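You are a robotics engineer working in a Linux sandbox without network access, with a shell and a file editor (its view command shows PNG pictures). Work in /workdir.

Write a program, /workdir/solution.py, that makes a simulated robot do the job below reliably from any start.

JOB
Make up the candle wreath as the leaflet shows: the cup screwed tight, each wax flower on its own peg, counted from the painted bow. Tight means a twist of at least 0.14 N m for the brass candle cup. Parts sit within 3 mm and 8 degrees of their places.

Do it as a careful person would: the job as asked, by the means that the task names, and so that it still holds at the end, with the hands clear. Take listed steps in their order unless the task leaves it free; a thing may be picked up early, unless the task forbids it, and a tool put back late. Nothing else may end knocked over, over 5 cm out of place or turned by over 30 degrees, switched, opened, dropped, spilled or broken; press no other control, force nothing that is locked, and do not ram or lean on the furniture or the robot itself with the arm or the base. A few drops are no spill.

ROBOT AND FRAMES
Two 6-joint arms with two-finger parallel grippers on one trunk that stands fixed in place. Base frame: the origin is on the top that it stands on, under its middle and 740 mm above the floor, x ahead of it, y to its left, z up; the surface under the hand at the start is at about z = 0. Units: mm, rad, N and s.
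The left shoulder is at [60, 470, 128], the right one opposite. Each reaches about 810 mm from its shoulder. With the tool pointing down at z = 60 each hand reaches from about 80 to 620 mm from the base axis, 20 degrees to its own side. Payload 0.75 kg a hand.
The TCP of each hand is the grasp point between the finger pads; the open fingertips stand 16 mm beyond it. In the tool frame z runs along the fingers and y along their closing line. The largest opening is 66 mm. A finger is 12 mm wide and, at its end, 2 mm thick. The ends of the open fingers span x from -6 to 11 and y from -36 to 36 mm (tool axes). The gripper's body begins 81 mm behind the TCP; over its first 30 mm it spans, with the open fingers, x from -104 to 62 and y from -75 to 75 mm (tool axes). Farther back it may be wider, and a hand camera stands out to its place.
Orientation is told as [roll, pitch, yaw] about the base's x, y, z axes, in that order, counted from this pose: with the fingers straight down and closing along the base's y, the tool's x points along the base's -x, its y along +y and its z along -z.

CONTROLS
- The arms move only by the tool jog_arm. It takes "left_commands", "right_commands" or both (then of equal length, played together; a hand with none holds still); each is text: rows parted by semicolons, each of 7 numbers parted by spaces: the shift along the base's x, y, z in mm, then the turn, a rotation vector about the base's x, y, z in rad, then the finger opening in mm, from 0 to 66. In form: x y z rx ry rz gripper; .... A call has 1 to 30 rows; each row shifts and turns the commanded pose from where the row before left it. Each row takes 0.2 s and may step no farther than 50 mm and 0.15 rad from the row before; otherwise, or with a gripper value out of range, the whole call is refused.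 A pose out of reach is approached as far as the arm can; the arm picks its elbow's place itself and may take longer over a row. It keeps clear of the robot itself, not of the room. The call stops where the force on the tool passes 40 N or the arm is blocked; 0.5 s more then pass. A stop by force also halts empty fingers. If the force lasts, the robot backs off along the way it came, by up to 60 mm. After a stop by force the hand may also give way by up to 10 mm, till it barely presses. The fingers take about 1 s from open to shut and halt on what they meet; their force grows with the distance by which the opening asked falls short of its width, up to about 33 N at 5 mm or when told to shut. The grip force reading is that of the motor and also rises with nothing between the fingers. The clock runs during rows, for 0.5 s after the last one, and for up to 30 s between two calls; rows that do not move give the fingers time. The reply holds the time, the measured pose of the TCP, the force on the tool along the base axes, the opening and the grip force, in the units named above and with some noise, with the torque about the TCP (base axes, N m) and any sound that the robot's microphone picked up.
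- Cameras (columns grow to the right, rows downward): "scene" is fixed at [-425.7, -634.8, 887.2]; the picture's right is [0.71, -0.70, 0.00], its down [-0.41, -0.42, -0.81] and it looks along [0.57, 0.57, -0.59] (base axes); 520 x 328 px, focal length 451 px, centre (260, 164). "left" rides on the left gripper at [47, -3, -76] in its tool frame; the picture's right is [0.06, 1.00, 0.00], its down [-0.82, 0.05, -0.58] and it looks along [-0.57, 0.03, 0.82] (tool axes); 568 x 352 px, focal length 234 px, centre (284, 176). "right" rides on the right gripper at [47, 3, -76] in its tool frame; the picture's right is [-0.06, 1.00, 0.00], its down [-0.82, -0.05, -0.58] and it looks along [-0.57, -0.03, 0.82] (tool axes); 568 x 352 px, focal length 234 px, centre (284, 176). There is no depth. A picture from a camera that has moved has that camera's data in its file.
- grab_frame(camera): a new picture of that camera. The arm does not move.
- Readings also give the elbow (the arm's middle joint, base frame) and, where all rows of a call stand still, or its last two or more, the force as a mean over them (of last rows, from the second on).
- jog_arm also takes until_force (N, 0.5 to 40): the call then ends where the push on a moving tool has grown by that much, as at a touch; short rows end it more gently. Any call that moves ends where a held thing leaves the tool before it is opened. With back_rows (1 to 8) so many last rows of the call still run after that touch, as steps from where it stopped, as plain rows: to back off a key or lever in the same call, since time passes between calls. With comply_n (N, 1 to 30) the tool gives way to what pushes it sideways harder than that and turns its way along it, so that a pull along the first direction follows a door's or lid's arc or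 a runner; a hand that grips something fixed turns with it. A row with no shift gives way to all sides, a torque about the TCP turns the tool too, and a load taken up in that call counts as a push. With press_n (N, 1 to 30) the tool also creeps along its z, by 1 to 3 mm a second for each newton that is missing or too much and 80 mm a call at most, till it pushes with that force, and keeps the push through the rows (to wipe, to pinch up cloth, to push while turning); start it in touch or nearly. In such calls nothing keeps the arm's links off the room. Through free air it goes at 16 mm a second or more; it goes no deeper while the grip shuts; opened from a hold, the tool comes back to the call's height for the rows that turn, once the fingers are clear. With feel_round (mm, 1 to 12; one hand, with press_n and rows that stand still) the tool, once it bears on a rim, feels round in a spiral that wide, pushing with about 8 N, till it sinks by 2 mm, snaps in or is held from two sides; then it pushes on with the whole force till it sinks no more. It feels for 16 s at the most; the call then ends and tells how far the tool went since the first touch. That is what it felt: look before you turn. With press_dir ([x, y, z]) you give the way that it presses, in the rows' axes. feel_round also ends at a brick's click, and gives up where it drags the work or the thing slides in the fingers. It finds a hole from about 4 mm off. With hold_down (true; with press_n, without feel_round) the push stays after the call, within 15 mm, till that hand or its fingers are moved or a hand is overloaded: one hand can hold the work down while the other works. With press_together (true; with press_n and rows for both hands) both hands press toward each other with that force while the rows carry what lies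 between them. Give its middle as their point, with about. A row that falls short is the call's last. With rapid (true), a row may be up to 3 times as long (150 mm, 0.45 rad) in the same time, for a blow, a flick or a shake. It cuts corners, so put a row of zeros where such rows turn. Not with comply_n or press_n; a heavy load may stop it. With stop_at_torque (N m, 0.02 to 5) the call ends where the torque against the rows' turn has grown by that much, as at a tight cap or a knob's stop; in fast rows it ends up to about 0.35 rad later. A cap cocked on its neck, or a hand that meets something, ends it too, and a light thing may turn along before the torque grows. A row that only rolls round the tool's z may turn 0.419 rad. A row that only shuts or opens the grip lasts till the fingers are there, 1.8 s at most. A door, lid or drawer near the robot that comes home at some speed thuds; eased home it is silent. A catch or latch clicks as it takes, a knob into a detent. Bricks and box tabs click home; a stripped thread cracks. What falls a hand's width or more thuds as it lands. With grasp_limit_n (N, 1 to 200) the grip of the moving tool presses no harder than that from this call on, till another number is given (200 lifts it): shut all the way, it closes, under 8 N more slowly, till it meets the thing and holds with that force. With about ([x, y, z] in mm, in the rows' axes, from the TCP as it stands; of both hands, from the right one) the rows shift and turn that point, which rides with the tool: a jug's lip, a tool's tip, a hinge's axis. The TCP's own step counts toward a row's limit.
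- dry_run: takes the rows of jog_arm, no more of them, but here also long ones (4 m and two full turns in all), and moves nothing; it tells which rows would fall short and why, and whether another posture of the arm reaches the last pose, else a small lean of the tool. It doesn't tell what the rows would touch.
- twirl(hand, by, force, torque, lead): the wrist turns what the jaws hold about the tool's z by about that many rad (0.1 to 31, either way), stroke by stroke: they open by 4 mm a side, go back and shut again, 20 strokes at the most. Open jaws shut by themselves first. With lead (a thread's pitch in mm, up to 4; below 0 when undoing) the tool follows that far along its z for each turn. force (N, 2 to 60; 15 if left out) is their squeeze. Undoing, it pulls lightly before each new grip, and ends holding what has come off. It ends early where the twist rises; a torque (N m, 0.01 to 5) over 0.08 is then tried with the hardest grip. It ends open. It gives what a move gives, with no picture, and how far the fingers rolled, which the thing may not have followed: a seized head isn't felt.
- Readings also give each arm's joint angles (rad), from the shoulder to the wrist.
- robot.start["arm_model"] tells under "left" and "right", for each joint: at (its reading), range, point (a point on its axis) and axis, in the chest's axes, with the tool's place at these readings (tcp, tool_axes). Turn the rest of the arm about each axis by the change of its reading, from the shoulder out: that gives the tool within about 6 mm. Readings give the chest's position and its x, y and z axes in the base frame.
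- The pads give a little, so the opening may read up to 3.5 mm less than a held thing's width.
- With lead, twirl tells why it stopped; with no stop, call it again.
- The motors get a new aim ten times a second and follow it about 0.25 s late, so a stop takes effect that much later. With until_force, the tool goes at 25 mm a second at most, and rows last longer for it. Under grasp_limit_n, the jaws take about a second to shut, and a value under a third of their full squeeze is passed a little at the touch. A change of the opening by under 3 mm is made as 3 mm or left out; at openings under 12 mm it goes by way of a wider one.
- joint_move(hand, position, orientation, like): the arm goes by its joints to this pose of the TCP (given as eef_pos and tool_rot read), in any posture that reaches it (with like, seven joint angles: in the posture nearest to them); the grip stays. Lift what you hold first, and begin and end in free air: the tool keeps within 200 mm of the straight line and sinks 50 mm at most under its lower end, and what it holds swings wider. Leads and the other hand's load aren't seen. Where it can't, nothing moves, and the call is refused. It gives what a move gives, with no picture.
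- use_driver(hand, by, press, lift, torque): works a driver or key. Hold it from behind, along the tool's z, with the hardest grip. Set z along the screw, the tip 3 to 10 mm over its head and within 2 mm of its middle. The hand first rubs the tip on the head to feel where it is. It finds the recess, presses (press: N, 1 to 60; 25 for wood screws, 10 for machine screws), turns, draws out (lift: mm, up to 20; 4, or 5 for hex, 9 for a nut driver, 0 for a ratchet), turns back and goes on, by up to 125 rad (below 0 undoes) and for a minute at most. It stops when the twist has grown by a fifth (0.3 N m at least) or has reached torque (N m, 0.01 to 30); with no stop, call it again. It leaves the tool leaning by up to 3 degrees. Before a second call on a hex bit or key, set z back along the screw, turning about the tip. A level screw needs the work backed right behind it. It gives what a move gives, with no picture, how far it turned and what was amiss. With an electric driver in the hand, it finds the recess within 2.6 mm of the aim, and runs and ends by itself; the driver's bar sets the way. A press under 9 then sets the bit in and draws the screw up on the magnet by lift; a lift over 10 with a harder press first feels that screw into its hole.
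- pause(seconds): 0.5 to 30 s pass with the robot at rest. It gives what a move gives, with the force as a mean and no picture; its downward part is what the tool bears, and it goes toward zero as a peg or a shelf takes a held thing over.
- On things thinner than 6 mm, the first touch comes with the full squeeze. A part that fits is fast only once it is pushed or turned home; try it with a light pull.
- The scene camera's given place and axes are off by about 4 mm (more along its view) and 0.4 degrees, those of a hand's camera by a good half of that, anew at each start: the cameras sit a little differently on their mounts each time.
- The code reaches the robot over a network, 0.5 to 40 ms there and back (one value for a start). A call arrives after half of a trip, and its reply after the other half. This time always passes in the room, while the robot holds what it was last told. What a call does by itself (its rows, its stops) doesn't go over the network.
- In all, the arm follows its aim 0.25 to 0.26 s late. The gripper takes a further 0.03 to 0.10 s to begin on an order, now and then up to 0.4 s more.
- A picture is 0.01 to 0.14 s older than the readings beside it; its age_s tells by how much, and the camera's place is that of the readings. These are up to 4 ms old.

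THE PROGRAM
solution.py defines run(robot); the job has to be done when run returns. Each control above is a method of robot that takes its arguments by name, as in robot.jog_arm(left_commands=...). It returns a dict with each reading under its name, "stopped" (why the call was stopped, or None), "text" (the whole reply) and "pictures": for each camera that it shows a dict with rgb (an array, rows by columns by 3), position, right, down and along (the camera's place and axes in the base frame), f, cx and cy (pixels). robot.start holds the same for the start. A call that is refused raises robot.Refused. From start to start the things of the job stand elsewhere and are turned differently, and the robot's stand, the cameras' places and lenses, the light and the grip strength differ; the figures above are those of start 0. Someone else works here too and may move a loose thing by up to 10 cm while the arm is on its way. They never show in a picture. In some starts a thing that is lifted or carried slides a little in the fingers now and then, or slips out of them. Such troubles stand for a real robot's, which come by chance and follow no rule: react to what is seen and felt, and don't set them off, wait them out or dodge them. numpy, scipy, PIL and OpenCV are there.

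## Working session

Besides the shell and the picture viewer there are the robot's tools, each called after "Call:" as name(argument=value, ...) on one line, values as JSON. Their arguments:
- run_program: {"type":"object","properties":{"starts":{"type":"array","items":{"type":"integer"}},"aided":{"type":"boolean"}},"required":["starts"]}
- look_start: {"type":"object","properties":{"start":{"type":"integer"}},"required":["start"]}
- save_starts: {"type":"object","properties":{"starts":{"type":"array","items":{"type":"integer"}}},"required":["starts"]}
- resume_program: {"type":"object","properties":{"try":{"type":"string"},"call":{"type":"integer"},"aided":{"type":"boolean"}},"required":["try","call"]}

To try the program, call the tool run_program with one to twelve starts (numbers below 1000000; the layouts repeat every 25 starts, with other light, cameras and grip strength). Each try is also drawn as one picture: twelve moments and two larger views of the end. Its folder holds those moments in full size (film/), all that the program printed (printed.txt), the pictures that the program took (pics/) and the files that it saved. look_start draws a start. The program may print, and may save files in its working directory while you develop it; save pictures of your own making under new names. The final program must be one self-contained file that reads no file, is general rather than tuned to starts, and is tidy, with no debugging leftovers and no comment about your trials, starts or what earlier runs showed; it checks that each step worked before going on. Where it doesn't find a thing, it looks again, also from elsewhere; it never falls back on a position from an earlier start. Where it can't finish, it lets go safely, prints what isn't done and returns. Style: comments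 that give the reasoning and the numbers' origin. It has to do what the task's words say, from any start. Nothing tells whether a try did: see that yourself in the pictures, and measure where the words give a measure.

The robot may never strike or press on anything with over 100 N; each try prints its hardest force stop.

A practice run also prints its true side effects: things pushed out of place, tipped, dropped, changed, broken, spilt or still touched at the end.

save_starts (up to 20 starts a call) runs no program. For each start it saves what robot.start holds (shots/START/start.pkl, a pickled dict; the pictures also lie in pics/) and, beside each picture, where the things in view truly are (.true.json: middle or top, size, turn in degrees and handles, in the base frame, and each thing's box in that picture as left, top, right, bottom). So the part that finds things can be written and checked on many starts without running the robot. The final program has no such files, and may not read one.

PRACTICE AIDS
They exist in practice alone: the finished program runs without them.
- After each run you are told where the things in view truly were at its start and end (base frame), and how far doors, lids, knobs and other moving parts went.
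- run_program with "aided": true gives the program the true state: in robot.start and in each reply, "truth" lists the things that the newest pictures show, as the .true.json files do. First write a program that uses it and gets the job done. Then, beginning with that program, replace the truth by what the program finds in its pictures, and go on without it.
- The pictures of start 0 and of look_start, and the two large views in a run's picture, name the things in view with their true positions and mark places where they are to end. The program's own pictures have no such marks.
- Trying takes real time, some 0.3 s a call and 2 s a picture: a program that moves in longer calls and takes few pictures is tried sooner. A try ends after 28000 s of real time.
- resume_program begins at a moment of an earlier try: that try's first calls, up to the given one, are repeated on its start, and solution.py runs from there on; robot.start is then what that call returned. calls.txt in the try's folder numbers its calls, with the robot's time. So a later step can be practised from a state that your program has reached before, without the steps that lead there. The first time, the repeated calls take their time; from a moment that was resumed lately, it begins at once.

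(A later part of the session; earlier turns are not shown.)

```bash
cd /workdir && sed -n 1,520p solution.py
```

```text
"""Makes up the candle wreath in the leaflet's order: the brass cup is screwed onto the board's stud,
the nine wax flowers go on their pegs, then the drip ring goes on the cup and the candle into it.

The arms' readings are some mm and degrees off, while the chamfers of pegs and bores catch a part from
about 2.5 mm. So each arm is first calibrated against the board's pegs, and each part and each seat is
then measured with the hand's camera from the posture in which the hand will meet it. Every step is
checked by height, grip width, torque or picture. One that fails raises Setback; the job then looks
at what has become of things and tries anew.

Units are mm, rad, N and N m. A pose is a 4 x 4 matrix, in the base frame unless said otherwise.
"""

import itertools
from contextlib import suppress
from functools import cached_property

import cv2
import numpy as np
from scipy.spatial.transform import Rotation

HANDS = ("left", "right")
UP = np.array([0.0, 0.0, 1.0])
TOOL_DOWN = np.diag([-1.0, 1.0, -1.0])  # the tool's axes at roll = pitch = yaw = 0


# ------------------------------------------------------------------ geometry

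def turn(vector):
    return Rotation.from_rotvec(vector).as_matrix()


def turn_vector(matrix):
    return Rotation.from_matrix(matrix).as_rotvec()


def about(axis, angle):
    """Rotation about the x (0), y (1) or z (2) axis."""
    c, s = np.cos(angle), np.sin(angle)
    i, j = (axis + 1) % 3, (axis + 2) % 3
    m = np.eye(3)
    m[i, i], m[j, j], m[i, j], m[j, i] = c, c, -s, s
    return m


def frame(rotation, position):
    m = np.eye(4)
    m[:3, :3], m[:3, 3] = rotation, position
    return m


def shifted(pose, shift):
    return frame(pose[:3, :3], pose[:3, 3] + shift)


def inverse(pose):
    return frame(pose[:3, :3].T, -pose[:3, :3].T @ pose[:3, 3])


def carry(pose, points):
    """Points given in a pose's frame, in the outer frame."""
    return np.asarray(points, float) @ pose[:3, :3].T + pose[:3, 3]


def gap(pose, goal):
    """Shift and rotation vector, in the outer frame's axes, from pose to goal."""
    return np.r_[goal[:3, 3] - pose[:3, 3], turn_vector(goal[:3, :3] @ pose[:3, :3].T)]


def nudged(pose, step):
    """The pose after a step of the kind that `gap` gives."""
    return frame(turn(step[3:]) @ pose[:3, :3], pose[:3, 3] + step[:3])


def level_pose(x, y, yaw, z=0.0):
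    return frame(about(2, yaw), [x, y, z])


def place_of(pose):
    """(x, y, yaw) of a level pose."""
    return np.r_[pose[:2, 3], np.arctan2(pose[1, 0], pose[0, 0])]


def tool_pose(position, yaw, lean=0.0):
    """Fingers down, closing line level. The camera looks toward the heading `yaw`;
    a positive lean tips the fingers that way too, so the wrist stays behind."""
    return frame(about(2, yaw) @ about(1, -lean) @ TOOL_DOWN, position)


def yaw_and_lean(pose):
    yaw = np.arctan2(-pose[0, 1], pose[1, 1])
    along = about(2, -yaw) @ pose[:3, 2]
    return yaw, np.arctan2(along[0], -along[2])


def wrap(angle):
    return (angle + np.pi) % (2 * np.pi) - np.pi


def circle(radius, z=0.0, count=24):
    a = np.linspace(0, 2 * np.pi, count, endpoint=False)
    return np.c_[radius * np.cos(a), radius * np.sin(a), np.full(count, z)]


def flat(vector):
    """A vector's length as seen from above."""
    return float(np.hypot(vector[0], vector[1]))


def corner_angle(a, b, opposite):
    """The angle between sides a and b of a triangle."""
    return np.arccos(np.clip((a**2 + b**2 - opposite**2) / (2 * a * b), -1, 1))


class Linkage:
    """One arm in closed form: waist, shoulder, elbow and a roll-pitch-roll wrist."""

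    def __init__(self, start, hand):
        model = start["arm_model"][hand]
        points = np.array(model["point"]) + start["chest position"]
        tcp = np.array(model["tcp"]) + start["chest position"]
        self.shoulder = points[1]
        self.upper = np.linalg.norm(points[3] - points[1])
        self.fore = np.linalg.norm(points[5] - points[3])
        self.hand = np.linalg.norm(tcp - points[5])
        # Entry 2 of the model is a joint that this arm lacks. The pitch joints' zeros
        # differ from those used here; the roll joints' ranges are symmetric.
        used = [0, 1, 3, 4, 5, 6]
        here = self.joints(frame(np.array(model["tool_axes"]).T, tcp))
        zero = (here - np.array(model["at"])[used]) * [0, 1, 1, 0, 1, 0]
        self.limits = np.array(model["range"])[used, 1] + zero  # the upper ones

    def stretch(self, pose):
        """Distance from the shoulder to the wrist."""
        return np.linalg.norm(pose[:3, 3] - self.hand * pose[:3, 2] - self.shoulder)

    def joints(self, pose):
        x, y, z = pose[:3, 3] - self.hand * pose[:3, 2] - self.shoulder
        waist, out = np.arctan2(y, x), np.hypot(x, y)
        far = min(np.hypot(out, z), self.upper + self.fore - 1e-3)
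        shoulder = np.arctan2(out, z) - corner_angle(far, self.upper, self.fore)
        elbow = np.pi / 2 - corner_angle(self.upper, self.fore, far)
        forearm = about(2, waist) @ about(1, shoulder + elbow)
        m = forearm.T @ np.c_[pose[:3, 2], pose[:3, 1], -pose[:3, 0]]
        return np.array([waist, shoulder, elbow, np.arctan2(m[1, 0], -m[2, 0]),
                         np.arccos(np.clip(m[0, 0], -1, 1)), np.arctan2(m[0, 1], m[0, 2])])

    def pose(self, q):
        forearm = about(2, q[0]) @ about(1, q[1] + q[2])
        wrist = self.shoulder + about(2, q[0]) @ about(1, q[1]) @ UP * self.upper + forearm[:, 0] * self.fore
        m = forearm @ about(0, q[3]) @ about(1, q[4]) @ about(0, q[5])
        return frame(np.c_[-m[:, 2], m[:, 1], m[:, 0]], wrist + m[:, 0] * self.hand)


# ------------------------------------------------------------------ the kit
# Its sizes and colours are measured from close pictures of the things themselves.

class Kind:
    """A kind of part, as a body of revolution. `profile` lists (radius, height) from the foot up,
    `grip` is the TCP's height over the foot, and `colour` is (red, yellow) as View counts them.
    Turned parts have `rims`: the circles (radius, height) that show as edges from above.
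    `rests` are the tilts in degrees at which it can come to lie; from less, a flower falls upright."""

    def __init__(self, name, profile, grip, colour, rims=(), rests=(0, 75, 90, 105, 120, 135, 180)):
        self.name, self.rims, self.grip, self.colour = name, rims, grip, np.array(colour)
        self.rests = np.radians(rests)
        self.radius, self.height = np.max(profile, axis=0)
        self.outline = np.concatenate([circle(radius, z) for radius, z in profile])
        self.face = self.height * (1.0 if rims else 0.6)  # the height of what shows from above
        # 10 mm a side leave room for aiming; on the wreath the neighbours allow about half of that.
        self.opening, self.release = min(66.0, 2 * self.radius + 20), min(66.0, 2 * self.radius + 11)


# The fingertips stand 16 mm beyond the TCP, so a grip of 20 holds a low part with 4 mm to spare under them.
ROSE = Kind("rose", [(16.3, 0), (19.4, 25), (17.6, 30), (7, 39.5)], 20.0, (0.76, -0.42))
PEONY = Kind("peony", [(16.1, 0), (19.2, 14), (18, 20), (5.5, 31.5)], 20.0, (0.02, -0.79))
SUCCULENT = Kind("succulent", [(15.4, 0), (17.5, 12), (17, 15), (4.5, 29.5)], 20.0, (-0.56, 0.13))
DAISY = Kind("daisy", [(16.7, 0), (19.5, 13), (18.9, 16), (6, 20.5)], 20.0, (0.26, 0.24))
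BLOSSOM = Kind("blossom", [(13.7, 0), (17.6, 10), (17.4, 20), (6, 23.5)], 20.0, (-0.59, -0.61))
CUP = Kind("cup", [(10, 0), (23, 10), (23, 26)], 24.0, (0.10, 0.42), [(22.7, 25), (19.5, 23), (19.3, 13)], (55, 180))
RING = Kind("drip ring", [(29, 0), (29, 12)], 19.5, (-0.18, -0.32), [(28.8, 11), (19.6, 10.5), (19.4, 0)],
            (0, 15, 30, 40, 50, 60, 70))  # it can lean on the cup or on a flower
CANDLE = Kind("candle", [(19, 0), (19, 68)], 50.0, (-0.14, -0.17), [(19, 66), (17.3, 68.5)], (90,))
STUD = Kind("stud", [(3, 0), (3, 9)], 0.0, (0, 0), [(2.8, 8)])
RING_BORE, WICK, FLOWER_BASE = 19.5, 10.0, 9.0
FLOWERS = (ROSE, PEONY, SUCCULENT, DAISY, BLOSSOM)
KINDS = FLOWERS + (CUP, RING, CANDLE)

# The board's frame has its origin on its top at the stud, and x toward the painted bow.
BOARD_TOP, BOARD_RADIUS, PEG_HEIGHT = 20.0, 104.0, 9.0
PEG_ANGLES = np.radians(38.0 + 35.5 * np.arange(9))
PEGS = np.c_[77.1 * np.cos(PEG_ANGLES), 77.1 * np.sin(PEG_ANGLES), np.zeros(9)]
PEG_MIDDLE = UP * 4.3  # from a chamfered peg's foot to the middle of its outline
BOW = np.array([(r * np.cos(a), r * np.sin(a), 0) for r in (76, 82, 88) for a in (-0.16, -0.08, 0, 0.08, 0.16)])

# The leaflet's frame has its origin in the middle of its front edge, and x toward its back.
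LEAFLET_HALF, LEAFLET_DEPTH, LEAFLET_TOP, LEAFLET_SLANT = 210.0, 193.0, 265.0, np.radians(30.0)


class Seat:
    """Where a part's foot belongs in the board's frame. It meets its peg or bore `entry` mm higher.
    It counts as down within `slack`: a good half of the lowest step on which it could hang."""

    def __init__(self, name, kind, place, entry, slack):
        self.name, self.kind, self.place, self.entry, self.slack = name, kind, np.array(place, float), entry, slack


# The flowers as the leaflet shows them, counter-clockwise from the bow as seen from above.
PEG_SEATS = [Seat(f"{kind.name} on peg {k + 1}", kind, PEGS[k], PEG_HEIGHT, 5.0) for k, kind in enumerate(
    (ROSE, SUCCULENT, PEONY, DAISY, SUCCULENT, ROSE, BLOSSOM, SUCCULENT, PEONY))]
CUP_SEAT = Seat("cup on the stud", CUP, (0, 0, 4.0), 5.0, 3.2)  # on the thread's start, four turns from home
RING_SEAT = Seat("drip ring on the cup", RING, (0, 0, 26.5), 0.0, 7.0)
CANDLE_SEAT = Seat("candle in the cup", CANDLE, (0, 0, 15.0), 23.5, 7.5)  # the cup's rim is 11.5 mm up
SEATS = [CUP_SEAT, *PEG_SEATS, RING_SEAT, CANDLE_SEAT]


class Part:
    """A loose part. Its credit grows with each picture that shows it, and falls with each that should.
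    `upright` is False for one that may have fallen, until a look all round it has cleared that up."""

    def __init__(self, kind, foot, credit=1.0, upright=True):
        self.kind, self.foot, self.credit, self.upright = kind, np.array(foot, float), credit, upright


class Room:
    """What is known to stand on the table, and how near the arm comes to it."""

    # The robot's own pedestals as upright cylinders (x, y, radius, top), and the top of its camera pole.
    PEDESTALS = [(0, 0, 45, 60), (60, 470, 110, 45), (60, 470, 75, 200), (60, -470, 110, 45), (60, -470, 75, 200)]
    POLE = np.array([-175.0, 0.0, 575.0])
    CLUTTER = 225.0  # over the display stands on the right of the table, which are 215 mm high

    def __init__(self):
        self.board = self.leaflet = None  # their poses
        self.loose, self.fitted = [], []  # parts, and seats that have theirs
        self.refuted = []  # parts that a close look didn't bear out
        self.barred = []  # places that seemed bare, and weren't
        self.handled = set()  # the kinds that have been lifted; no others can have fallen
        self.left, self.right = 575.0, -300.0  # the work area's y, short of the wall and the stands
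        self.swing = 0.0  # the hand's preferred yaw; it changes so that an approach that failed isn't just repeated

    def foot(self, seat):
        return carry(self.board, seat.place)

    def wanted(self, kind):
        return sum(seat.kind is kind and seat not in self.fitted for seat in SEATS)

    def missing(self, kind):
        return self.wanted(kind) > sum(part.kind is kind for part in self.loose)

    def astray(self, kind):
        """True if a part of this kind may have fallen, and isn't known to be upright."""
        standing = sum(part.kind is kind and part.upright for part in self.loose)
        return kind in self.handled and self.wanted(kind) > standing

    def refute(self, part):
        self.refuted.append(part)
        self.forget(part)

    def forget(self, part):
        self.loose = [other for other in self.loose if other is not part]

    def widen(self, foot, margin=85):
        """Round a part that is sure there is room for the hand's narrow side; beyond, a wall may stand."""
        self.left, self.right = max(self.left, foot[1] + margin), min(self.right, foot[1] - margin)

    def on_table(self, foot):
        """Where a part can lie: not behind the table's edge, among the stands or on the robot."""
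        return (foot[0] > -15 and min(-430, self.right) < foot[1] < max(750, self.left)
                and all(flat(foot[:2] - post[:2]) > post[2] for post in np.array(self.PEDESTALS)))

    @property
    def cruise(self):
        """The height at which fingertips and load pass 14 mm over the candle, wherever that stands."""
        return CANDLE.height + WICK + 14 + (self.foot(CANDLE_SEAT)[2] if CANDLE_SEAT in self.fitted else 0)

    def posts(self, without=None):
        """Everything round, but for one part or seat, as upright cylinders."""
        parts = [part for part in self.loose if part is not without]
        posts = list(self.PEDESTALS)
        if self.board is not None:
            parts += [Part(seat.kind, self.foot(seat)) for seat in self.fitted if seat is not without]
            posts.append((*self.board[:2, 3], BOARD_RADIUS, BOARD_TOP - 8))  # fingertips are meant to come close
            posts += [(*self.foot(seat)[:2], 4, BOARD_TOP + PEG_HEIGHT) for seat in PEG_SEATS if seat is not without]
        posts += [(*part.foot[:2], part.kind.radius, part.foot[2] + part.kind.height) for part in parts]
        return np.array(posts)

    def clearance(self, points, posts):
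        """The least distance from these points to anything."""
        x, y, z = points.T
        aside = np.hypot(x[:, None] - posts[:, 0], y[:, None] - posts[:, 1]) - posts[:, 2]
        along = np.clip(points @ self.POLE / (self.POLE @ self.POLE), 0, 1)
        distances = [np.maximum(aside, z[:, None] - posts[:, 3]),
                     np.linalg.norm(points - np.outer(along, self.POLE), axis=1) - 35,
                     self.left - y, np.maximum(y - self.right, z - self.CLUTTER)]
        if self.leaflet is not None:
            x, y, z = carry(inverse(self.leaflet), points).T
            face = z * np.sin(LEAFLET_SLANT) - x * np.cos(LEAFLET_SLANT)
            outside = np.max([face, x - LEAFLET_DEPTH, np.abs(y) - LEAFLET_HALF, z - LEAFLET_TOP], axis=0)
            distances.append(outside - 5)  # its place is known to about that
        return min(distance.min(initial=np.inf) for distance in distances)


# ------------------------------------------------------------------ pictures

def camera_pose(picture):
    axes = Rotation.from_matrix(np.c_[picture["right"], picture["down"], picture["along"]]).as_matrix()
    return frame(axes, picture["position"])


def blur(image, sigma):
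    return cv2.GaussianBlur(np.asarray(image, np.float32), (0, 0), sigma)


def between(image, low, high):
    return (image > low) & (image < high)


class View:
    """A picture, where it was taken from, and its colours.

    Colours are log ratios less those of the table's wood in the same picture:
    red = ln(R/G), yellow = ln(G/B), light = ln(brightness). That cancels exposure
    and colour cast, and shadows change only `light`. Grey lies at about (-0.2, -0.4)."""

    def __init__(self, picture, pose):
        self.pose = pose
        self.focal = picture["f"]
        self.middle = np.array([picture["cx"], picture["cy"]]) - 0.5  # pixel centres at whole numbers
        rgb = blur(picture["rgb"], 0.6) + 8  # 8 keeps the grain of dark pixels in bounds
        red, yellow = np.log(rgb[..., 0] / rgb[..., 1]), np.log(rgb[..., 1] / rgb[..., 2])
        light = np.log(rgb.mean(2))
        wood = between(red, 0.05, 0.45) & between(yellow, 0.25, 0.65) & (light > 4.3)  # under any cast
        if wood.sum() < 500:
            wood[:] = True
        self.red, self.yellow, self.light = (c - np.median(c[wood]) for c in (red, yellow, light))
        self.free = np.ones(light.shape, np.uint8)  # 0 where the hand or its load is in the way
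        # A hand's view also has the joints' readings, the tool's pose, and `free` with the load left in.
        self.joints = self.tool = self.past_fingers = None

    def project(self, points):
        local = (np.asarray(points, float) - self.pose[:3, 3]) @ self.pose[:3, :3]
        return self.middle + self.focal * local[..., :2] / np.maximum(local[..., 2:], 1.0)

    def on_plane(self, pixels, z):
        """Where the rays through these pixels meet the level plane at height z."""
        pixels = np.asarray(pixels, float)
        rays = np.concatenate([(pixels - self.middle) / self.focal, np.ones_like(pixels[..., :1])], -1)
        rays = rays @ self.pose[:3, :3].T
        return self.pose[:3, 3] + rays * (z - self.pose[2, 3]) / np.minimum(rays[..., 2:], -1e-3)

    def scale(self, points):
        """Pixels for each mm at these points."""
        return self.focal / np.maximum((points - self.pose[:3, 3]) @ self.pose[:3, 2], 1.0)

    def slant(self, points):
        """How far from straight down the camera sees these points, in rad."""
        x, y, z = (self.pose[:3, 3] - points).T
        return np.arctan2(np.hypot(x, y), z)

    def plain(self, points, slant=0.87):
        """Near and steep enough for a part to show its shape: 20 pixels across, within 50 degrees."""
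        return (self.scale(points) > 0.5) & (self.slant(points) < slant)

    def sample(self, image, points):
        """The image at a list or a table of points in space; 0 outside the picture."""
        at = np.clip(self.project(points), -9, 9999).astype(np.float32).reshape(-1, np.shape(points)[-2], 2)
        values = cv2.remap(np.asarray(image, np.float32), at[..., 0], at[..., 1], cv2.INTER_LINEAR)
        return values.reshape(np.shape(points)[:-1])

    def share(self, points):
        """The share of these points that is in free view."""
        return self.sample(self.free, points).mean()

    def shape(self, points, margin=0):
        """Mask of the convex outline of the points, widened by `margin` pixels."""
        mask = np.zeros_like(self.free)
        at = np.clip(self.project(points), -20000, 20000).astype(np.float32)
        cv2.fillConvexPoly(mask, np.round(cv2.convexHull(at) * 16).astype(np.int32), 1, shift=4)
        return cv2.dilate(mask, np.ones((2 * margin + 1,) * 2, np.uint8)) > 0

    def hide(self, points, margin):
        self.free[self.shape(points, margin)] = 0

    def wood(self):
        return np.hypot(self.red, self.yellow) < 0.17

    def green(self):
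        return -self.red + 0.4 * self.yellow > 0.25

    def white(self):
        return between(self.red, -0.36, 0.05) & between(self.yellow, -0.55, -0.14) & (self.light > -0.4)

    def grey(self, lightest):
        return between(self.red, -0.4, 0.1) & between(self.yellow, -0.7, -0.1) & (self.light < lightest)

    def bow(self):
        return self.grey(-0.25)  # its sheen can make the dark paint nearly as light as wood

    def coloured(self, kind):
        """The pixels that have this kind's colour."""
        if kind in (RING, CANDLE):  # both are pale: about half of the way from wood to their colour, or more
            paler = 0.6 * self.red + 0.8 * self.yellow < 0.45 * kind.colour @ [0.6, 0.8]
            return paler & (self.light > -0.45) & (np.hypot(self.red + 0.15, self.yellow + 0.25) < 0.25)
        if kind is CUP:  # brass mirrors the lamp
            return (self.nearest == KINDS.index(kind)) | (self.light > 0.1) & ~self.wood()
        return self.nearest == KINDS.index(kind)

    @cached_property
    def nearest(self):
        """For each pixel the nearest colour among the flowers', the cup's, wood and grey."""
        colours = [kind.colour for kind in FLOWERS + (CUP,)] + [(0, 0), (-0.2, -0.4)]
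        return np.argmin([(self.red - red) ** 2 + (self.yellow - yellow) ** 2 for red, yellow in colours], axis=0)

    @cached_property
    def smooth(self):
        """1 where brightness changes less than it does among petals."""
        return np.float32(blur(np.hypot(*np.gradient(self.light)), 0.7) < 0.03)

    @cached_property
    def streaks(self):
        """How much darker thin lines are than what lies on both sides of them."""
        return cv2.morphologyEx(self.light, cv2.MORPH_BLACKHAT, np.ones((4, 4)))

    @cached_property
    def spots(self):
        """The same for spots of up to 13 pixels, blurred so that a near miss counts too."""
        return blur(cv2.morphologyEx(self.light, cv2.MORPH_BLACKHAT, np.ones((13, 13))), 2.5)

    @cached_property
    def edges(self):
        """How much more brightness and colour change along each of four directions (k * 45 degrees)
        than across it. It is levelled off, so that faint edges count too."""
        slopes = [[cv2.Sobel(blur(channel, 0.6), cv2.CV_32F, dx, 1 - dx) for dx in (1, 0)]
                  for channel in (self.light, self.red, self.yellow)]
        along = [np.log1p(np.sqrt(sum((x * np.cos(a) + y * np.sin(a)) ** 2 for x, y in slopes)) / 0.3)
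                 for a in np.arange(4) * np.pi / 4]
        return [np.float32(along[k] - along[k - 2] / 2) for k in range(4)]


# ------------------------------------------------------------------ finding things
# A fit by colour agrees by 1 at best and by about 0 where the thing isn't, so its limits lie near 0.5.
# A fit of rims has a strength of about 1.3 on the cup, 1.6 on the ring, and 0.6 to 1.2 on the pale candle.

def best_fit(model, guess, span, step):
    """Searches (x, y, yaw) within `span` of `guess` for the place where a model fits best. The model
    lists (view, points, evidence); evidence is an image that is positive where such a point may lie.
    The search starts at `step` (mm, rad) and halves it three times. Returns place and score."""
    step, span = np.array([step[0], step[0], step[1]]), np.array(span, float)
    best = (np.array(guess, float), -np.inf)
    for _ in range(4):
        x, y, yaws = (c + s * np.arange(-round(h / s), round(h / s) + 1) for c, h, s in zip(best[0], span, step))
        shifts = np.array([(a, b, 0) for a in x for b in y])
        for yaw in yaws:
            for some in np.array_split(shifts, len(shifts) // 2000 + 1):
                score = sum(view.sample(evidence, some[:, None] + points @ about(2, yaw).T).mean(1)
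                            for view, points, evidence in model)
                if score.max() > best[1]:
                    best = (np.r_[some[score.argmax(), :2], yaw], float(score.max()))
        span, step = step * (span > 0), step / 2
    return best


def leaflet_point(across, up):
    """A point of the leaflet's face, `up` mm along its slant."""
    return up * np.sin(LEAFLET_SLANT), across, up * np.cos(LEAFLET_SLANT)


def leaflet_shape(view, room):
    """The leaflet's pixels. It pictures all the parts, so nothing is looked for there."""
    if room.leaflet is None:
        return np.zeros(view.free.shape, bool)
    corners = [corner for y in (-LEAFLET_HALF, LEAFLET_HALF) for corner in (
        (0, y, 0), leaflet_point(y, LEAFLET_TOP / np.cos(LEAFLET_SLANT)), (LEAFLET_DEPTH, y, 0))]
    return view.shape(carry(room.leaflet, corners), 2)


def find_leaflet(views):
    """Its white lower margin and ends, with bare table before and beside them. A view that
    misses its ends can't place it lengthwise, so all views are fitted together."""
    margin = np.array([leaflet_point(y, up) for y in np.linspace(-205, 205, 24) for up in (4, 12)])
    ends = np.array([leaflet_point(y, up) for y in (-205, -195, 195, 205) for up in np.linspace(4, 60, 4)])
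    before = np.array([(x, y, 0) for y in np.linspace(-230, 230, 24) for x in (-4, -14)])
    beside = np.array([(x, y, 0) for y in (-226, -216, 216, 226) for x in (-4, 2, 8)])
    model = []
    for view in views:
        free = view.free * ~view.grey(-0.5)  # the robot is dark grey
        paper, table = (np.float32((2.0 * mask - 1) * free) for mask in (view.white(), view.wood()))
        model += [(view, margin, paper), (view, ends, paper), (view, before, table), (view, beside, table)]
    # It stands beyond the parts, anywhere between the arms, and faces the robot.
    return level_pose(*best_fit(model, (500, 100, 0), (160, 320, 0.2), (8.0, 0.05))[0])


def find_board(view, room, guess, span):
    """The painted garland on plain wood, with the dark bow, the bare pegs and the parts fitted so far.
    Returns (x, y, yaw), how well it agrees, and how much of it is in view."""
    free = np.float32(view.free * ~leaflet_shape(view, room))
    wood, green, white = view.wood(), view.green(), view.white()
    garland = np.concatenate([circle(r, 0, 48) @ about(2, r) for r in (71, 77.5, 84)])  # staggered
    bare = np.concatenate([circle(r, 0, 20) for r in (50, 102)])
    marks = [(BOW, 0.4, view.bow())]  # (points, weight, evidence); the whole garland weighs 1
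    for seat in PEG_SEATS + [CUP_SEAT]:
        if seat in room.fitted:
            garland = garland[np.linalg.norm(garland - seat.place, axis=1) > 24]
            face = circle(seat.kind.radius - 3, seat.kind.face, 12) + seat.place
            marks.append((face, 0.15, view.coloured(seat.kind)))
        elif seat is not CUP_SEAT:
            marks.append((circle(2.5, 0, 6) + PEG_MIDDLE + seat.place, 0.05, white))
    if len(garland):
        marks.append((garland, len(garland) / 144, 1.4 * green - 0.4 * wood))
    model = [(view, points + UP * BOARD_TOP, np.float32(weight * image * free)) for points, weight, image in marks]
    model.append((view, bare + UP * BOARD_TOP, -free * green))
    place, score = best_fit(model, guess, span, (8.0, 0.1))
    if span[2] >= np.pi:  # the pegs fit nearly as well one pitch on, so the yaw is searched again in small steps
        place, score = best_fit(model, place, (4, 4, np.pi), (2.0, 0.025))
    seen = [view.sample(free, carry(level_pose(*place, BOARD_TOP), points)).mean() for points, _, _ in marks]
    weights = [weight for _, weight, _ in marks]
    return place, score / max(np.dot(weights, seen), 0.2), np.average(seen, weights=weights)


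def find_pegs(view, feet, gate):
```

```bash
cd /workdir && sed -n 520,1000p solution.py
```

```text
def find_pegs(view, feet, gate):
    """Which of the pegs at these feet show as white blobs within `gate` mm. Returns numbers and pixels."""
    count, labels, stats, middles = cv2.connectedComponentsWithStats(np.uint8(view.white()), connectivity=4)
    cut = np.r_[0, labels[view.free == 0], labels[[0, -1]].ravel(), labels[:, [0, -1]].ravel()]
    whole = np.setdiff1d(np.arange(count), cut)
    numbers, pixels = [], []
    for k, (at, scale) in enumerate(zip(view.project(feet + PEG_MIDDLE), view.scale(feet + PEG_MIDDLE))):
        size = stats[whole, cv2.CC_STAT_AREA] / scale**2  # a peg shows 50 to 110 mm^2
        miss = np.where(between(size, 35, 170), np.linalg.norm(middles[whole] - at, axis=1) / scale, np.inf)
        if miss.min(initial=np.inf) < gate:
            numbers.append(k)
            pixels.append(middles[whole[miss.argmin()]])
    return np.array(numbers, int), np.array(pixels).reshape(-1, 2)


def match_part(view, kind, foot, span=6.0):
    """Slides a part's outline over the mask of its colour. Returns its foot there,
    how well it agrees, and how much of it is in view."""
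    inside = view.shape(kind.outline + foot)
    around = view.shape(kind.outline * [1.35, 1.35, 1] + foot, 1) & ~inside
    if kind in (RING, CANDLE):  # only their tops are reliably pale
        inside = view.shape(circle(kind.radius, kind.height) + foot)
    if kind is RING:
        hole = view.shape(circle(RING_BORE, kind.height) + foot)
        inside, around = inside & ~hole, around | hole & view.shape(circle(RING_BORE) + foot)
    if inside.sum() < 12 or around.sum() < 12:
        return foot, 0.0, 0.0
    evidence, model = (2 * np.float32(view.coloured(kind)) - 1) * view.free, []
    for mask, image in ((inside, evidence), (around, -evidence)):
        pixels = np.argwhere(mask)[::mask.sum() // 700 + 1, ::-1]  # 700 of them are plenty
        model.append((view, view.on_plane(pixels, foot[2] + kind.face) - foot * [1, 1, 0], image))
    place, _ = best_fit(model, (*foot[:2], 0), (span, span, 0), (span / 2, 1))
    agreed = [view.sample(image, points + place).mean() for _, points, image in model]
    seen = [view.share(points + place) for _, points, _ in model]
    framed = np.all(np.abs(view.project(kind.outline + foot) - view.middle) < view.middle + 2, axis=1).mean()
    return np.r_[place[:2], foot[2]], np.mean(agreed / np.maximum(seen, 0.1)), min(seen[0], seen[1] + 0.1) * framed


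def rim_points(view, kind, foot):
    """The points of a part's rims that the camera can see, from the part's foot."""
    eye, points = view.pose[:3, 3] - foot, []
    bore = min(radius for radius, _ in kind.rims)
    for radius, z in kind.rims:
        rim = circle(radius, z, 72)
        mouth = rim + (eye - rim) * (kind.height - 3 - z) / (eye[2] - z)  # where its rays leave a bore
        points.append(rim[(z > kind.height - 4) | (np.hypot(mouth[:, 0], mouth[:, 1]) < bore)])
    points = np.concatenate(points)
    return points[view.sample(cv2.erode(view.free, np.ones((5, 5)), borderValue=0), points + foot) > 0.99]


def fit_rims(view, kind, foot, span):
    """Slides a part's rims over the picture's edges. Returns its foot there and their mean strength."""
    for reach in (span, 0.5):
        points = rim_points(view, kind, foot)
        if len(points) < 40:  # a good half of one rim
            return foot, 0.0
        x, y = (view.project(foot + points + np.cross(UP, points) / 100) - view.project(foot + points)).T
        normals = np.round(np.arctan2(x, -y) / (np.pi / 4)) % 4
        model = [(view, points[normals == k] + UP * foot[2], view.edges[k] * view.free * np.mean(normals == k))
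                 for k in range(4) if np.any(normals == k)]
        place, strength = best_fit(model, (*foot[:2], 0), (reach, reach, 0), (0.5, 1))
        foot = np.r_[place[:2], foot[2]]
    return foot, strength


def on_wood(view, foot, radius):
    """Floor, wall and marble are pale too, but they haven't wood or garland round them."""
    ground = circle(radius) + foot
    return view.sample((view.wood() | view.green()) * view.free, ground).mean() > 0.5 * view.share(ground)


def shows_rims(view, kind, foot):
    """Colour alone doesn't tell a turned part; the candle's top may even shine like the cup."""
    least = 0.65 if kind is CANDLE else 1.1
    return on_wood(view, foot, kind.radius + 14) and fit_rims(view, kind, foot, 6.0)[1] > least


def find_patches(view, kind, height):
    """The plainly seen patches of a kind's colour, as points at this height, and their sizes in parts."""
    _, _, stats, middles = cv2.connectedComponentsWithStats(np.uint8(view.coloured(kind)) * view.free)
    for area, middle in zip(stats[1:, cv2.CC_STAT_AREA], view.on_plane(middles[1:], height)):
        if view.plain(middle):
            yield middle, area / (np.pi * (kind.radius * view.scale(middle)) ** 2)


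def find_parts(view, kind, z):
    """The feet of the parts of this kind that clearly stand at height z. A flower is found however it lies."""
    least, feet = 0.8 if kind in (RING, CANDLE) else 0.6, []  # many things are pale
    for middle, size in find_patches(view, kind, z + kind.face):
        if 0.2 < size < 4:
            foot = match_part(view, kind, np.r_[middle[:2], z], 16.0)[0]
            foot, agreement, share = match_part(view, kind, foot)
            if share > 0.6 and agreement > least and (not kind.rims or shows_rims(view, kind, foot)):
                feet.append(foot)
    return feet


def find_fallen(view, kind, z):
    """Where a part may lie that doesn't show its upright shape: any patch of its colour and size on wood."""
    if kind is SUCCULENT and z > 0:  # the board's garland is as green
        return []
    least = 0.18 if kind is RING and z > 0 else 0.6  # half of a ring that leans on the cup counts as the cup's
    return [np.r_[middle[:2], z] for middle, size in find_patches(view, kind, z + kind.radius)
            if least < size < 3.2 and on_wood(view, middle, 50)]  # a lying candle is the largest, at 2.3


def measure_part(view, kind, foot):
    """The foot of a part that is known to a few mm, from a close view, and how well it agrees."""
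    if kind.rims:
        return fit_rims(view, kind, foot, 7.0)
    return match_part(view, kind, match_part(view, kind, foot, 8.0)[0], 2.0)[:2]


def measure_in_depth(above, beside, kind, foot):
    """The same, with its height, for a part that was measured from above and is now between the fingers.
    The size of its rims tells that; for a flower it is where the two sights cross."""
    first, second = (ray / ray[2] for ray in (foot + UP * kind.face - view.pose[:3, 3] for view in (above, beside)))
    if not kind.rims:
        seeming, agreement = measure_part(beside, kind, foot)
        apart = second - first
        return foot + first * np.clip((foot - seeming) @ apart / (apart @ apart), -6, 6), agreement
    for depths, span in ((np.arange(-8, 9, 2), 5.0), (np.arange(-1.5, 1.6, 0.5), 1.0)):
        fits = [fit_rims(beside, kind, foot + second * depth, span) for depth in depths]
        foot, strength = max(fits, key=lambda fit: fit[1])
    return foot, strength


def find_blob(view, kind, point):
    """The largest patch of a kind's colour round a point: its mask and the ray through its middle.
    None if it is small, or cut by a finger."""
    mask = cv2.morphologyEx(np.uint8(view.coloured(kind)) * view.free, cv2.MORPH_CLOSE, np.ones((5, 5)))
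    _, labels, _, middles = cv2.connectedComponentsWithStats(mask)
    areas = np.bincount(np.r_[0, labels[view.shape(circle(25) + point) & (labels > 0)]])
    blob = labels == areas.argmax()
    if not 1 < blob.sum() / (kind.radius * view.scale(point)) ** 2 < 12 or cv2.dilate(1 - view.free, None)[blob].any():
        return None
    ray = view.on_plane(middles[areas.argmax()], 0) - view.pose[:3, 3]
    return blob, ray / np.linalg.norm(ray)


def wick_mark(view, pose):
    """How clearly the candle's thin dark wick shows where this pose puts it."""
    return view.streaks[view.shape(carry(pose, circle(4, CANDLE.height + WICK / 2)), 2)].max(initial=0)


def end_mark(view, kind, pose, blob):
    """How well what tells a part's ends apart is where this pose puts it. A flower has a smooth base
    with a dark bore; of its petals, less than a third looks as smooth."""
    if kind.rims:
        return wick_mark(view, pose) if kind is CANDLE else 0.0
    base = view.shape(carry(pose, np.r_[kind.outline[:24], kind.outline[:24] + UP * FLOWER_BASE]))
    below = carry(inverse(pose), view.pose[:3, 3])[2] < 0
    if not below:  # from above, the petals hide some of it
        base &= ~view.shape(carry(pose, kind.outline[24:]))
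    bore = below * view.sample(view.spots, pose[None, :3, 3])[0]  # about 0.5; a rose's heart is as dark, but rough
    return (view.smooth[base & blob] * (3 + 8 * bore) - 1).sum() / blob.sum()


def silhouette(view, kind, pose):
    """The pixels of a part that lies in this pose. The ring can be seen through."""
    shape = view.shape(carry(pose, kind.outline))
    if kind is RING:
        shape &= ~np.all([view.shape(carry(pose, circle(RING_BORE, z))) for z in (0, kind.height)], axis=0)
    return shape


def find_attitude(views, kind, foot):
    """How a part lies that may have fallen at this place, from views all round it.
    Returns its pose (z along its axis, from its foot) and the overlap of outline and patch."""
    standing = [(view, found) for view in views for found in find_parts(view, kind, foot[2]) if flat(found - foot) < 25]
    if kind.rims and len(standing) > len(views) / 3:
        wick = np.mean([wick_mark(view, frame(np.eye(3), found)) for view, found in standing])
        if kind is CANDLE and wick < 0.08:  # the wick gives 0.1 to 0.7, the candle's plain foot 0.02
            return frame(about(0, np.pi), foot + UP * kind.height), 1.0
        return frame(np.eye(3), foot), 1.0
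    sights = [(view, *found) for view in views if (found := find_blob(view, kind, foot + UP * 15))]
    if len(sights) < 2:
        return None, 0.0
    across = [np.eye(3) - np.outer(ray, ray) for _, _, ray in sights]  # its middle is where the rays cross
    middle = np.linalg.solve(sum(across), sum(each @ view.pose[:3, 3] for each, (view, _, _) in zip(across, sights)))
    fits = []
    for tilt in kind.rests:
        for toward in np.linspace(0, 2 * np.pi, round(36 * np.sin(tilt)) + 1):
            axes = about(2, toward) @ about(1, tilt)
            pose = frame(axes, middle - axes[:, 2] * kind.height / 2)
            shapes = [(silhouette(view, kind, pose), blob) for view, blob, _ in sights]
            overlap = np.mean([(shape & blob).sum() / (shape | blob).sum() for shape, blob in shapes])
            mark = np.mean([end_mark(view, kind, pose, blob) for view, blob, _ in sights])
            fits.append((overlap + mark, pose, overlap))
    _, pose, overlap = max(fits, key=lambda fit: fit[0])
    over = carry(pose, kind.outline)[:, 2].min() - foot[2]
    return pose if foot[2] and over > 8 else shifted(pose, -UP * over), overlap  # on the wreath it may lie on others


def find_seat(view, board, seat):
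    """The seat's place, measured on what takes the part: peg, stud, cup or ring. None if that doesn't show."""
    place = carry(board, seat.place)
    if seat in PEG_SEATS:
        _, pixels = find_pegs(view, place[None], 12)  # a quarter of the way to the next peg
        return view.on_plane(pixels[0], place[2] + PEG_MIDDLE[2]) - PEG_MIDDLE if len(pixels) else None
    kind, height = {CUP_SEAT: (STUD, 0), RING_SEAT: (CUP, 0), CANDLE_SEAT: (RING, RING_SEAT.place[2])}[seat]
    foot, strength = fit_rims(view, kind, board[:3, 3] + UP * height, 9.0)
    return np.r_[foot[:2], place[2]] if strength > 0.5 else None


class Calibration:
    """Kalman filter for what makes the readings untrue, together with the board's place, against which
    they are measured. The state holds, for each arm, six joint zeros and six errors of the camera's
    mount, and then the board's x, y and yaw."""

    # Spreads before the first look: the zeros add up to the stated 2 to 6 degrees at the hand,
    # and a hand camera's mount is off by a good half of 4 mm and 0.4 degrees.
    ARM = np.r_[np.radians([1.2, 0.6, 0.6, 2.5, 1.7, 2.5]), [2.0, 2.0, 2.7], np.radians([0.25] * 3)]
    BOARD = np.array([40.0, 40.0, 0.3])
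    JITTER = np.array([0.25] * 3 + [0.002] * 3)  # what the model leaves unexplained in one picture's pose
    NOISE = 0.3  # of a blob's middle, in pixels

    def __init__(self):
        self.begin(np.zeros(3))

    def begin(self, place):
        self.state = np.r_[np.zeros(24), place]
        self.spread = np.diag(np.r_[self.ARM, self.ARM, self.BOARD] ** 2)

    @property
    def place(self):
        return self.state[24:]

    def linearised(self, arm, view, numbers, state):
        """Where these pegs would show under a state, how that changes with the state, and its noise."""
        def predict(x):  # the state, followed by the picture's jitter
            view.pose = nudged(arm.camera(view.joints, x), x[27:])
            return view.project(carry(level_pose(*x[24:27], BOARD_TOP), PEGS[numbers] + PEG_MIDDLE)).ravel()

        x = np.r_[state, np.zeros(6)]
        here = predict(x)
        slope = np.array([(predict(x + step) - here) / 1e-4 for step in np.eye(33) * 1e-4]).T
        view.pose = arm.camera(view.joints, self.state)
        noise = (slope[:, 27:] * self.JITTER**2) @ slope[:, 27:].T + self.NOISE**2 * np.eye(len(here))
        return here, slope[:, :27], noise

    def information(self, arm, view, numbers):
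        """What a picture of these pegs would add to the inverse of the spread."""
        _, slope, noise = self.linearised(arm, view, numbers, self.state)
        return slope.T @ np.linalg.solve(noise, slope)

    def learn(self, arm, view, numbers, pixels):
        """Takes in the pegs of one picture, less the odd ones. False if fewer than five agree with what is known."""
        while len(numbers) >= 5:
            state = self.state
            for _ in range(4):
                here, slope, noise = self.linearised(arm, view, numbers, state)
                news = pixels.ravel() - here + slope @ (state - self.state)
                weight = np.linalg.inv(slope @ self.spread @ slope.T + noise)
                gain = self.spread @ slope.T @ weight
                state = self.state + gain @ news
            odd = (np.abs(weight @ news) / np.sqrt(np.diag(weight))).reshape(-1, 2).max(1)  # in spreads
            if odd.max() < 3.5 and news @ weight @ news < 80:  # chance gives about 2 for each peg
                self.state, self.spread = state, self.spread - gain @ slope @ self.spread
                view.pose = arm.camera(view.joints, self.state)
                return True
            numbers, pixels = (np.delete(a, odd.argmax(), axis=0) for a in (numbers, pixels))
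        return False


# ------------------------------------------------------------------ the arms

def finger_points(opening, side):
    """One finger in the tool's frame: a pyramid that widens from its tip, as the hand's camera shows it."""
    return np.array([(2 + across * (5 + 0.32 * up), side * (opening / 2 + outer * (3 + 0.42 * up)), 16 - up)
                     for up in (0, 5, 10, 15, 20, 26, 32, 40, 50, 62, 75) for across in (-1, 0, 1) for outer in (0, 1)])


# The gripper's body with its camera, in the stated sizes, and the wrist behind it.
BODY = np.array([(x, side * y, z) for z in (-81, -130) for side in (-1, 1)
                 for x, y in ((-104, 0), (-104, 35), (-75, 55), (-45, 75), (0, 75), (45, 75), (62, 25), (62, 0))]
                + list(circle(45, -220, 8)))
OPEN = 66.0
STILL = np.zeros(6)  # a row that doesn't move


def hand_points(opening):
    return np.r_[finger_points(opening, 1), finger_points(opening, -1), BODY]


class Setback(Exception):
    """A step didn't work. The job then makes the hand safe, looks again and tries anew."""


class Slide(Setback):
    """The load has moved in the fingers. It is put down before anything else is done."""


class Load:
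    """A part in the fingers, and the seat that it is meant for. It is measured while it still stands:
    that gives its foot in the tool's frame, and the tool's lean at which it is upright."""

    def __init__(self, seat, planned, view, foot):
        self.seat, self.kind, self.planned = seat, seat.kind, planned  # the lean that was planned
        self.lean = yaw_and_lean(view.tool)[1]
        axes = tool_pose([0, 0, 0], 0, self.lean)[:3, :3].T  # on lifting, it lines up with the pads
        self.foot = carry(inverse(view.tool), foot + UP * self.kind.face) - axes[:, 2] * self.kind.face
        self.outline = carry(frame(axes, self.foot), self.kind.outline)
        self.tries = 3  # at its seat, before it is put aside and taken up anew
        self.play = 0.0  # how much lower it may hang than was measured

    def doubt(self):
        """It may have slid as far as the fingertips. So it is carried that much higher, and only put aside."""
        if not self.play:
            self.tries, self.play = 0, self.kind.height + 16 - self.kind.grip
            self.outline = np.r_[self.outline, self.outline - self.play * tool_pose([0, 0, 0], 0, self.lean)[2, :3]]

    def tool_pose(self, foot, yaw):
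        pose = tool_pose(foot, yaw, self.lean)
        return shifted(pose, -pose[:3, :3] @ self.foot)


class TippedLoad(Load):
    """A fallen part in the fingers, with its outline in the tool's frame.
    It is only put aside, at the lean that turns it toward upright."""

    def __init__(self, seat, lean, outline):
        self.seat, self.kind, self.planned, self.lean = seat, seat.kind, lean, lean
        self.outline, self.tries, self.play = outline, 0, 0.0
        middle, up = outline.mean(0), tool_pose([0, 0, 0], 0, lean)[2, :3]
        self.foot = middle + up * ((outline - middle) @ up).min()


class Arm:
    """Moves one arm to true poses, allowing for its joints' zeros and friction."""

    # How far each joint trails its command while it turns, in rad (half its dead band at a reversal).
    TRAIL = np.array([0.003, 0.009, 0.006, 0.0012, 0.0028, 0.0025])
    REACH = 600.0  # from shoulder to wrist; the straight arm has 606

    def __init__(self, robot, hand, calibration):
        self.robot, self.hand, self.calibration = robot, hand, calibration
        self.side = 1 if hand == "left" else -1
        self.slots = slice(0, 12) if hand == "left" else slice(12, 24)  # in the calibration's state
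        self.link = Linkage(robot.start, hand)
        self.trail = np.zeros(6)
        self.spare = 0.05  # rad that paths keep from the end of the wrist's pitch
        self.opening = OPEN  # as asked for
        self.load = None
        self.parked = False
        self.take(robot.start)
        self.aim = self.reading[:3, :3]  # the commanded orientation
        self.mount = inverse(self.reading) @ camera_pose(robot.start["pictures"][hand])

    def take(self, reply):
        self.reply = reply
        rotation = Rotation.from_euler("xyz", reply[self.hand + "_tool_rot"]).as_matrix() @ TOOL_DOWN
        self.reading = frame(rotation, reply[self.hand + "_eef_pos"])
        self.joints = self.link.joints(self.reading)
        self.width = reply[self.hand + "_width"]

    @property
    def zeros(self):
        return self.calibration.state[self.slots][:6]

    @property
    def pose(self):
        """Where the tool truly is."""
        return self.link.pose(self.joints + self.zeros)

    @property
    def shape(self):
        hand = hand_points(max(self.width, self.opening))
        return np.r_[hand, self.load.outline] if self.load else hand

    @property
    def twist(self):
        """The last joint's torque, its own friction included."""
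        return -float(self.reading[:3, 2] @ self.reply[self.hand + "_wrist_torque"])

    def holds(self, kind):
        """The pads give up to 3.5 mm, and a flower's petals make it a little uneven."""
        return self.opening == 0 and abs(self.width + 1.5 - 2 * kind.radius) < 5

    # ---- its camera

    def lens(self, state):
        """The camera's pose in the tool's frame under a state of the calibration."""
        return nudged(self.mount, state[self.slots][6:])

    def camera(self, joints, state):
        return self.link.pose(joints + state[self.slots][:6]) @ self.lens(state)

    def view(self, picture):
        """A picture from this hand's camera as it stands."""
        view = View(picture, self.camera(self.joints, self.calibration.state))
        view.joints, view.tool = self.joints, self.pose
        return self.masked(view, self.width, 2)

    def blank(self):
        """A view in the tool's frame, to foresee what a pose will show."""
        view = View(self.robot.start["pictures"][self.hand], self.mount)
        view.tool = np.eye(4)
        return self.masked(view, self.width if self.load else OPEN, 8)

    def masked(self, view, width, margin):
        for side in (-1, 1):
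            view.hide(carry(view.tool, finger_points(width, side)), margin)
        view.past_fingers = view.free.copy()
        if self.load:
            view.hide(carry(view.tool, self.load.outline), margin + 5)
        return view

    def sight(self, row):
        """The ray through this row of the picture's middle, in the camera's frame."""
        picture = self.robot.start["pictures"][self.hand]
        return np.array([0, (row - picture["cy"]) / picture["f"], 1])

    def lookout(self, pose, target, rise, row):
        """The pose `rise` mm higher, shifted so that the target shows in this row of the picture."""
        camera = shifted(pose, UP * rise) @ self.lens(self.calibration.state)
        ray = camera[:3, :3] @ self.sight(row)
        return shifted(pose, UP * rise + target - camera[:3, 3] - ray * (target[2] - camera[2, 3]) / ray[2])

    # ---- its paths
    # They are straight in (heading, radius, height, yaw less heading, lean) about the shoulder.
    # So they swing round the pedestal and keep the wrist's roll within its range.

    def heading(self, point):
        return np.arctan2(point[1] - self.link.shoulder[1], point[0] - self.link.shoulder[0])

    def polar(self, pose):
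        yaw, lean = yaw_and_lean(pose)
        heading = self.heading(pose[:3, 3])
        return np.array([heading, flat(pose[:3, 3] - self.link.shoulder), pose[2, 3], wrap(yaw - heading), lean])

    def within_reach(self, pose, reach=REACH):
        out = about(2, self.heading(pose[:3, 3]))[:, 0]
        for _ in range(4):
            pose = shifted(pose, -out * max(0.0, self.link.stretch(pose) - reach))
        return pose

    def pose_at(self, polar):
        heading, radius, z, yaw, lean = polar
        place = self.link.shoulder * [1, 1, 0] + about(2, heading)[:, 0] * radius + UP * z
        for share in (1, 0.8, 0.6, 0.4, 0.2, 0):  # less lean where the wrist's pitch would end
            pose = self.within_reach(tool_pose(place, heading + yaw, lean * share))
            straight = max(0.0, self.link.stretch(pose) - 580) / 200  # there the command's lead adds 0.1 rad
            if self.link.joints(pose)[4] - self.zeros[4] < self.link.limits[4] - self.spare - straight:
                break
        return pose

    def path(self, corners, step=38.0):
        """Poses that are at most `step` mm and 0.13 rad apart, which is well within what a row may do."""
        poses = []
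        for start, end in zip(corners, corners[1:]):
            heading, radius, z, yaw, lean = end - start
            length = np.linalg.norm([heading * max(start[1], end[1]), radius, z])
            count = int(np.ceil(max(length / step, np.hypot(abs(yaw) + abs(heading), lean) / 0.13) - 0.01))
            poses += [self.pose_at(start + (end - start) * (k + 1) / count) for k in range(count)]
        return poses

    def strain(self, pose):
        """0 for an easy posture; 1 near the straight arm, the straight wrist or the end of a joint's range."""
        q = self.link.joints(pose)
        return max(0.0, (self.link.stretch(pose) - 555) / 43, (0.6 - q[4]) / 0.3, (q[4] - 1.9) / 0.22,
                   (abs(q[5]) - 2.5) / 0.35, (q[2] - 1.0) / 0.25, (-0.6 - q[1]) / 0.4)

    def elbow(self, pose):
        """The elbow's corner, which stands out behind the upper arm."""
        q = self.link.joints(pose)
        return self.link.shoulder + about(2, q[0]) @ about(1, q[1] - 0.2) @ UP * 300

    def points(self, pose, shape):
        """The hand's shape at this pose, and the side of the elbow that is toward the wall."""
        return np.r_[carry(pose, shape), [self.elbow(pose) + [0, 50, 0]]]

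    def limbs(self, pose):
        """Points round the upper arm, the forearm and the hand at this pose. The links are up to 70 mm thick."""
        corners = np.array(list(itertools.product((-35, 35), repeat=3)))
        wrist = pose[:3, 3] - self.link.hand * pose[:3, 2]
        links = [np.r_[self.elbow(pose) + corners, end + corners] for end in (self.link.shoulder, wrist)]
        return links + [carry(pose, self.shape)]

    # ---- moving
```

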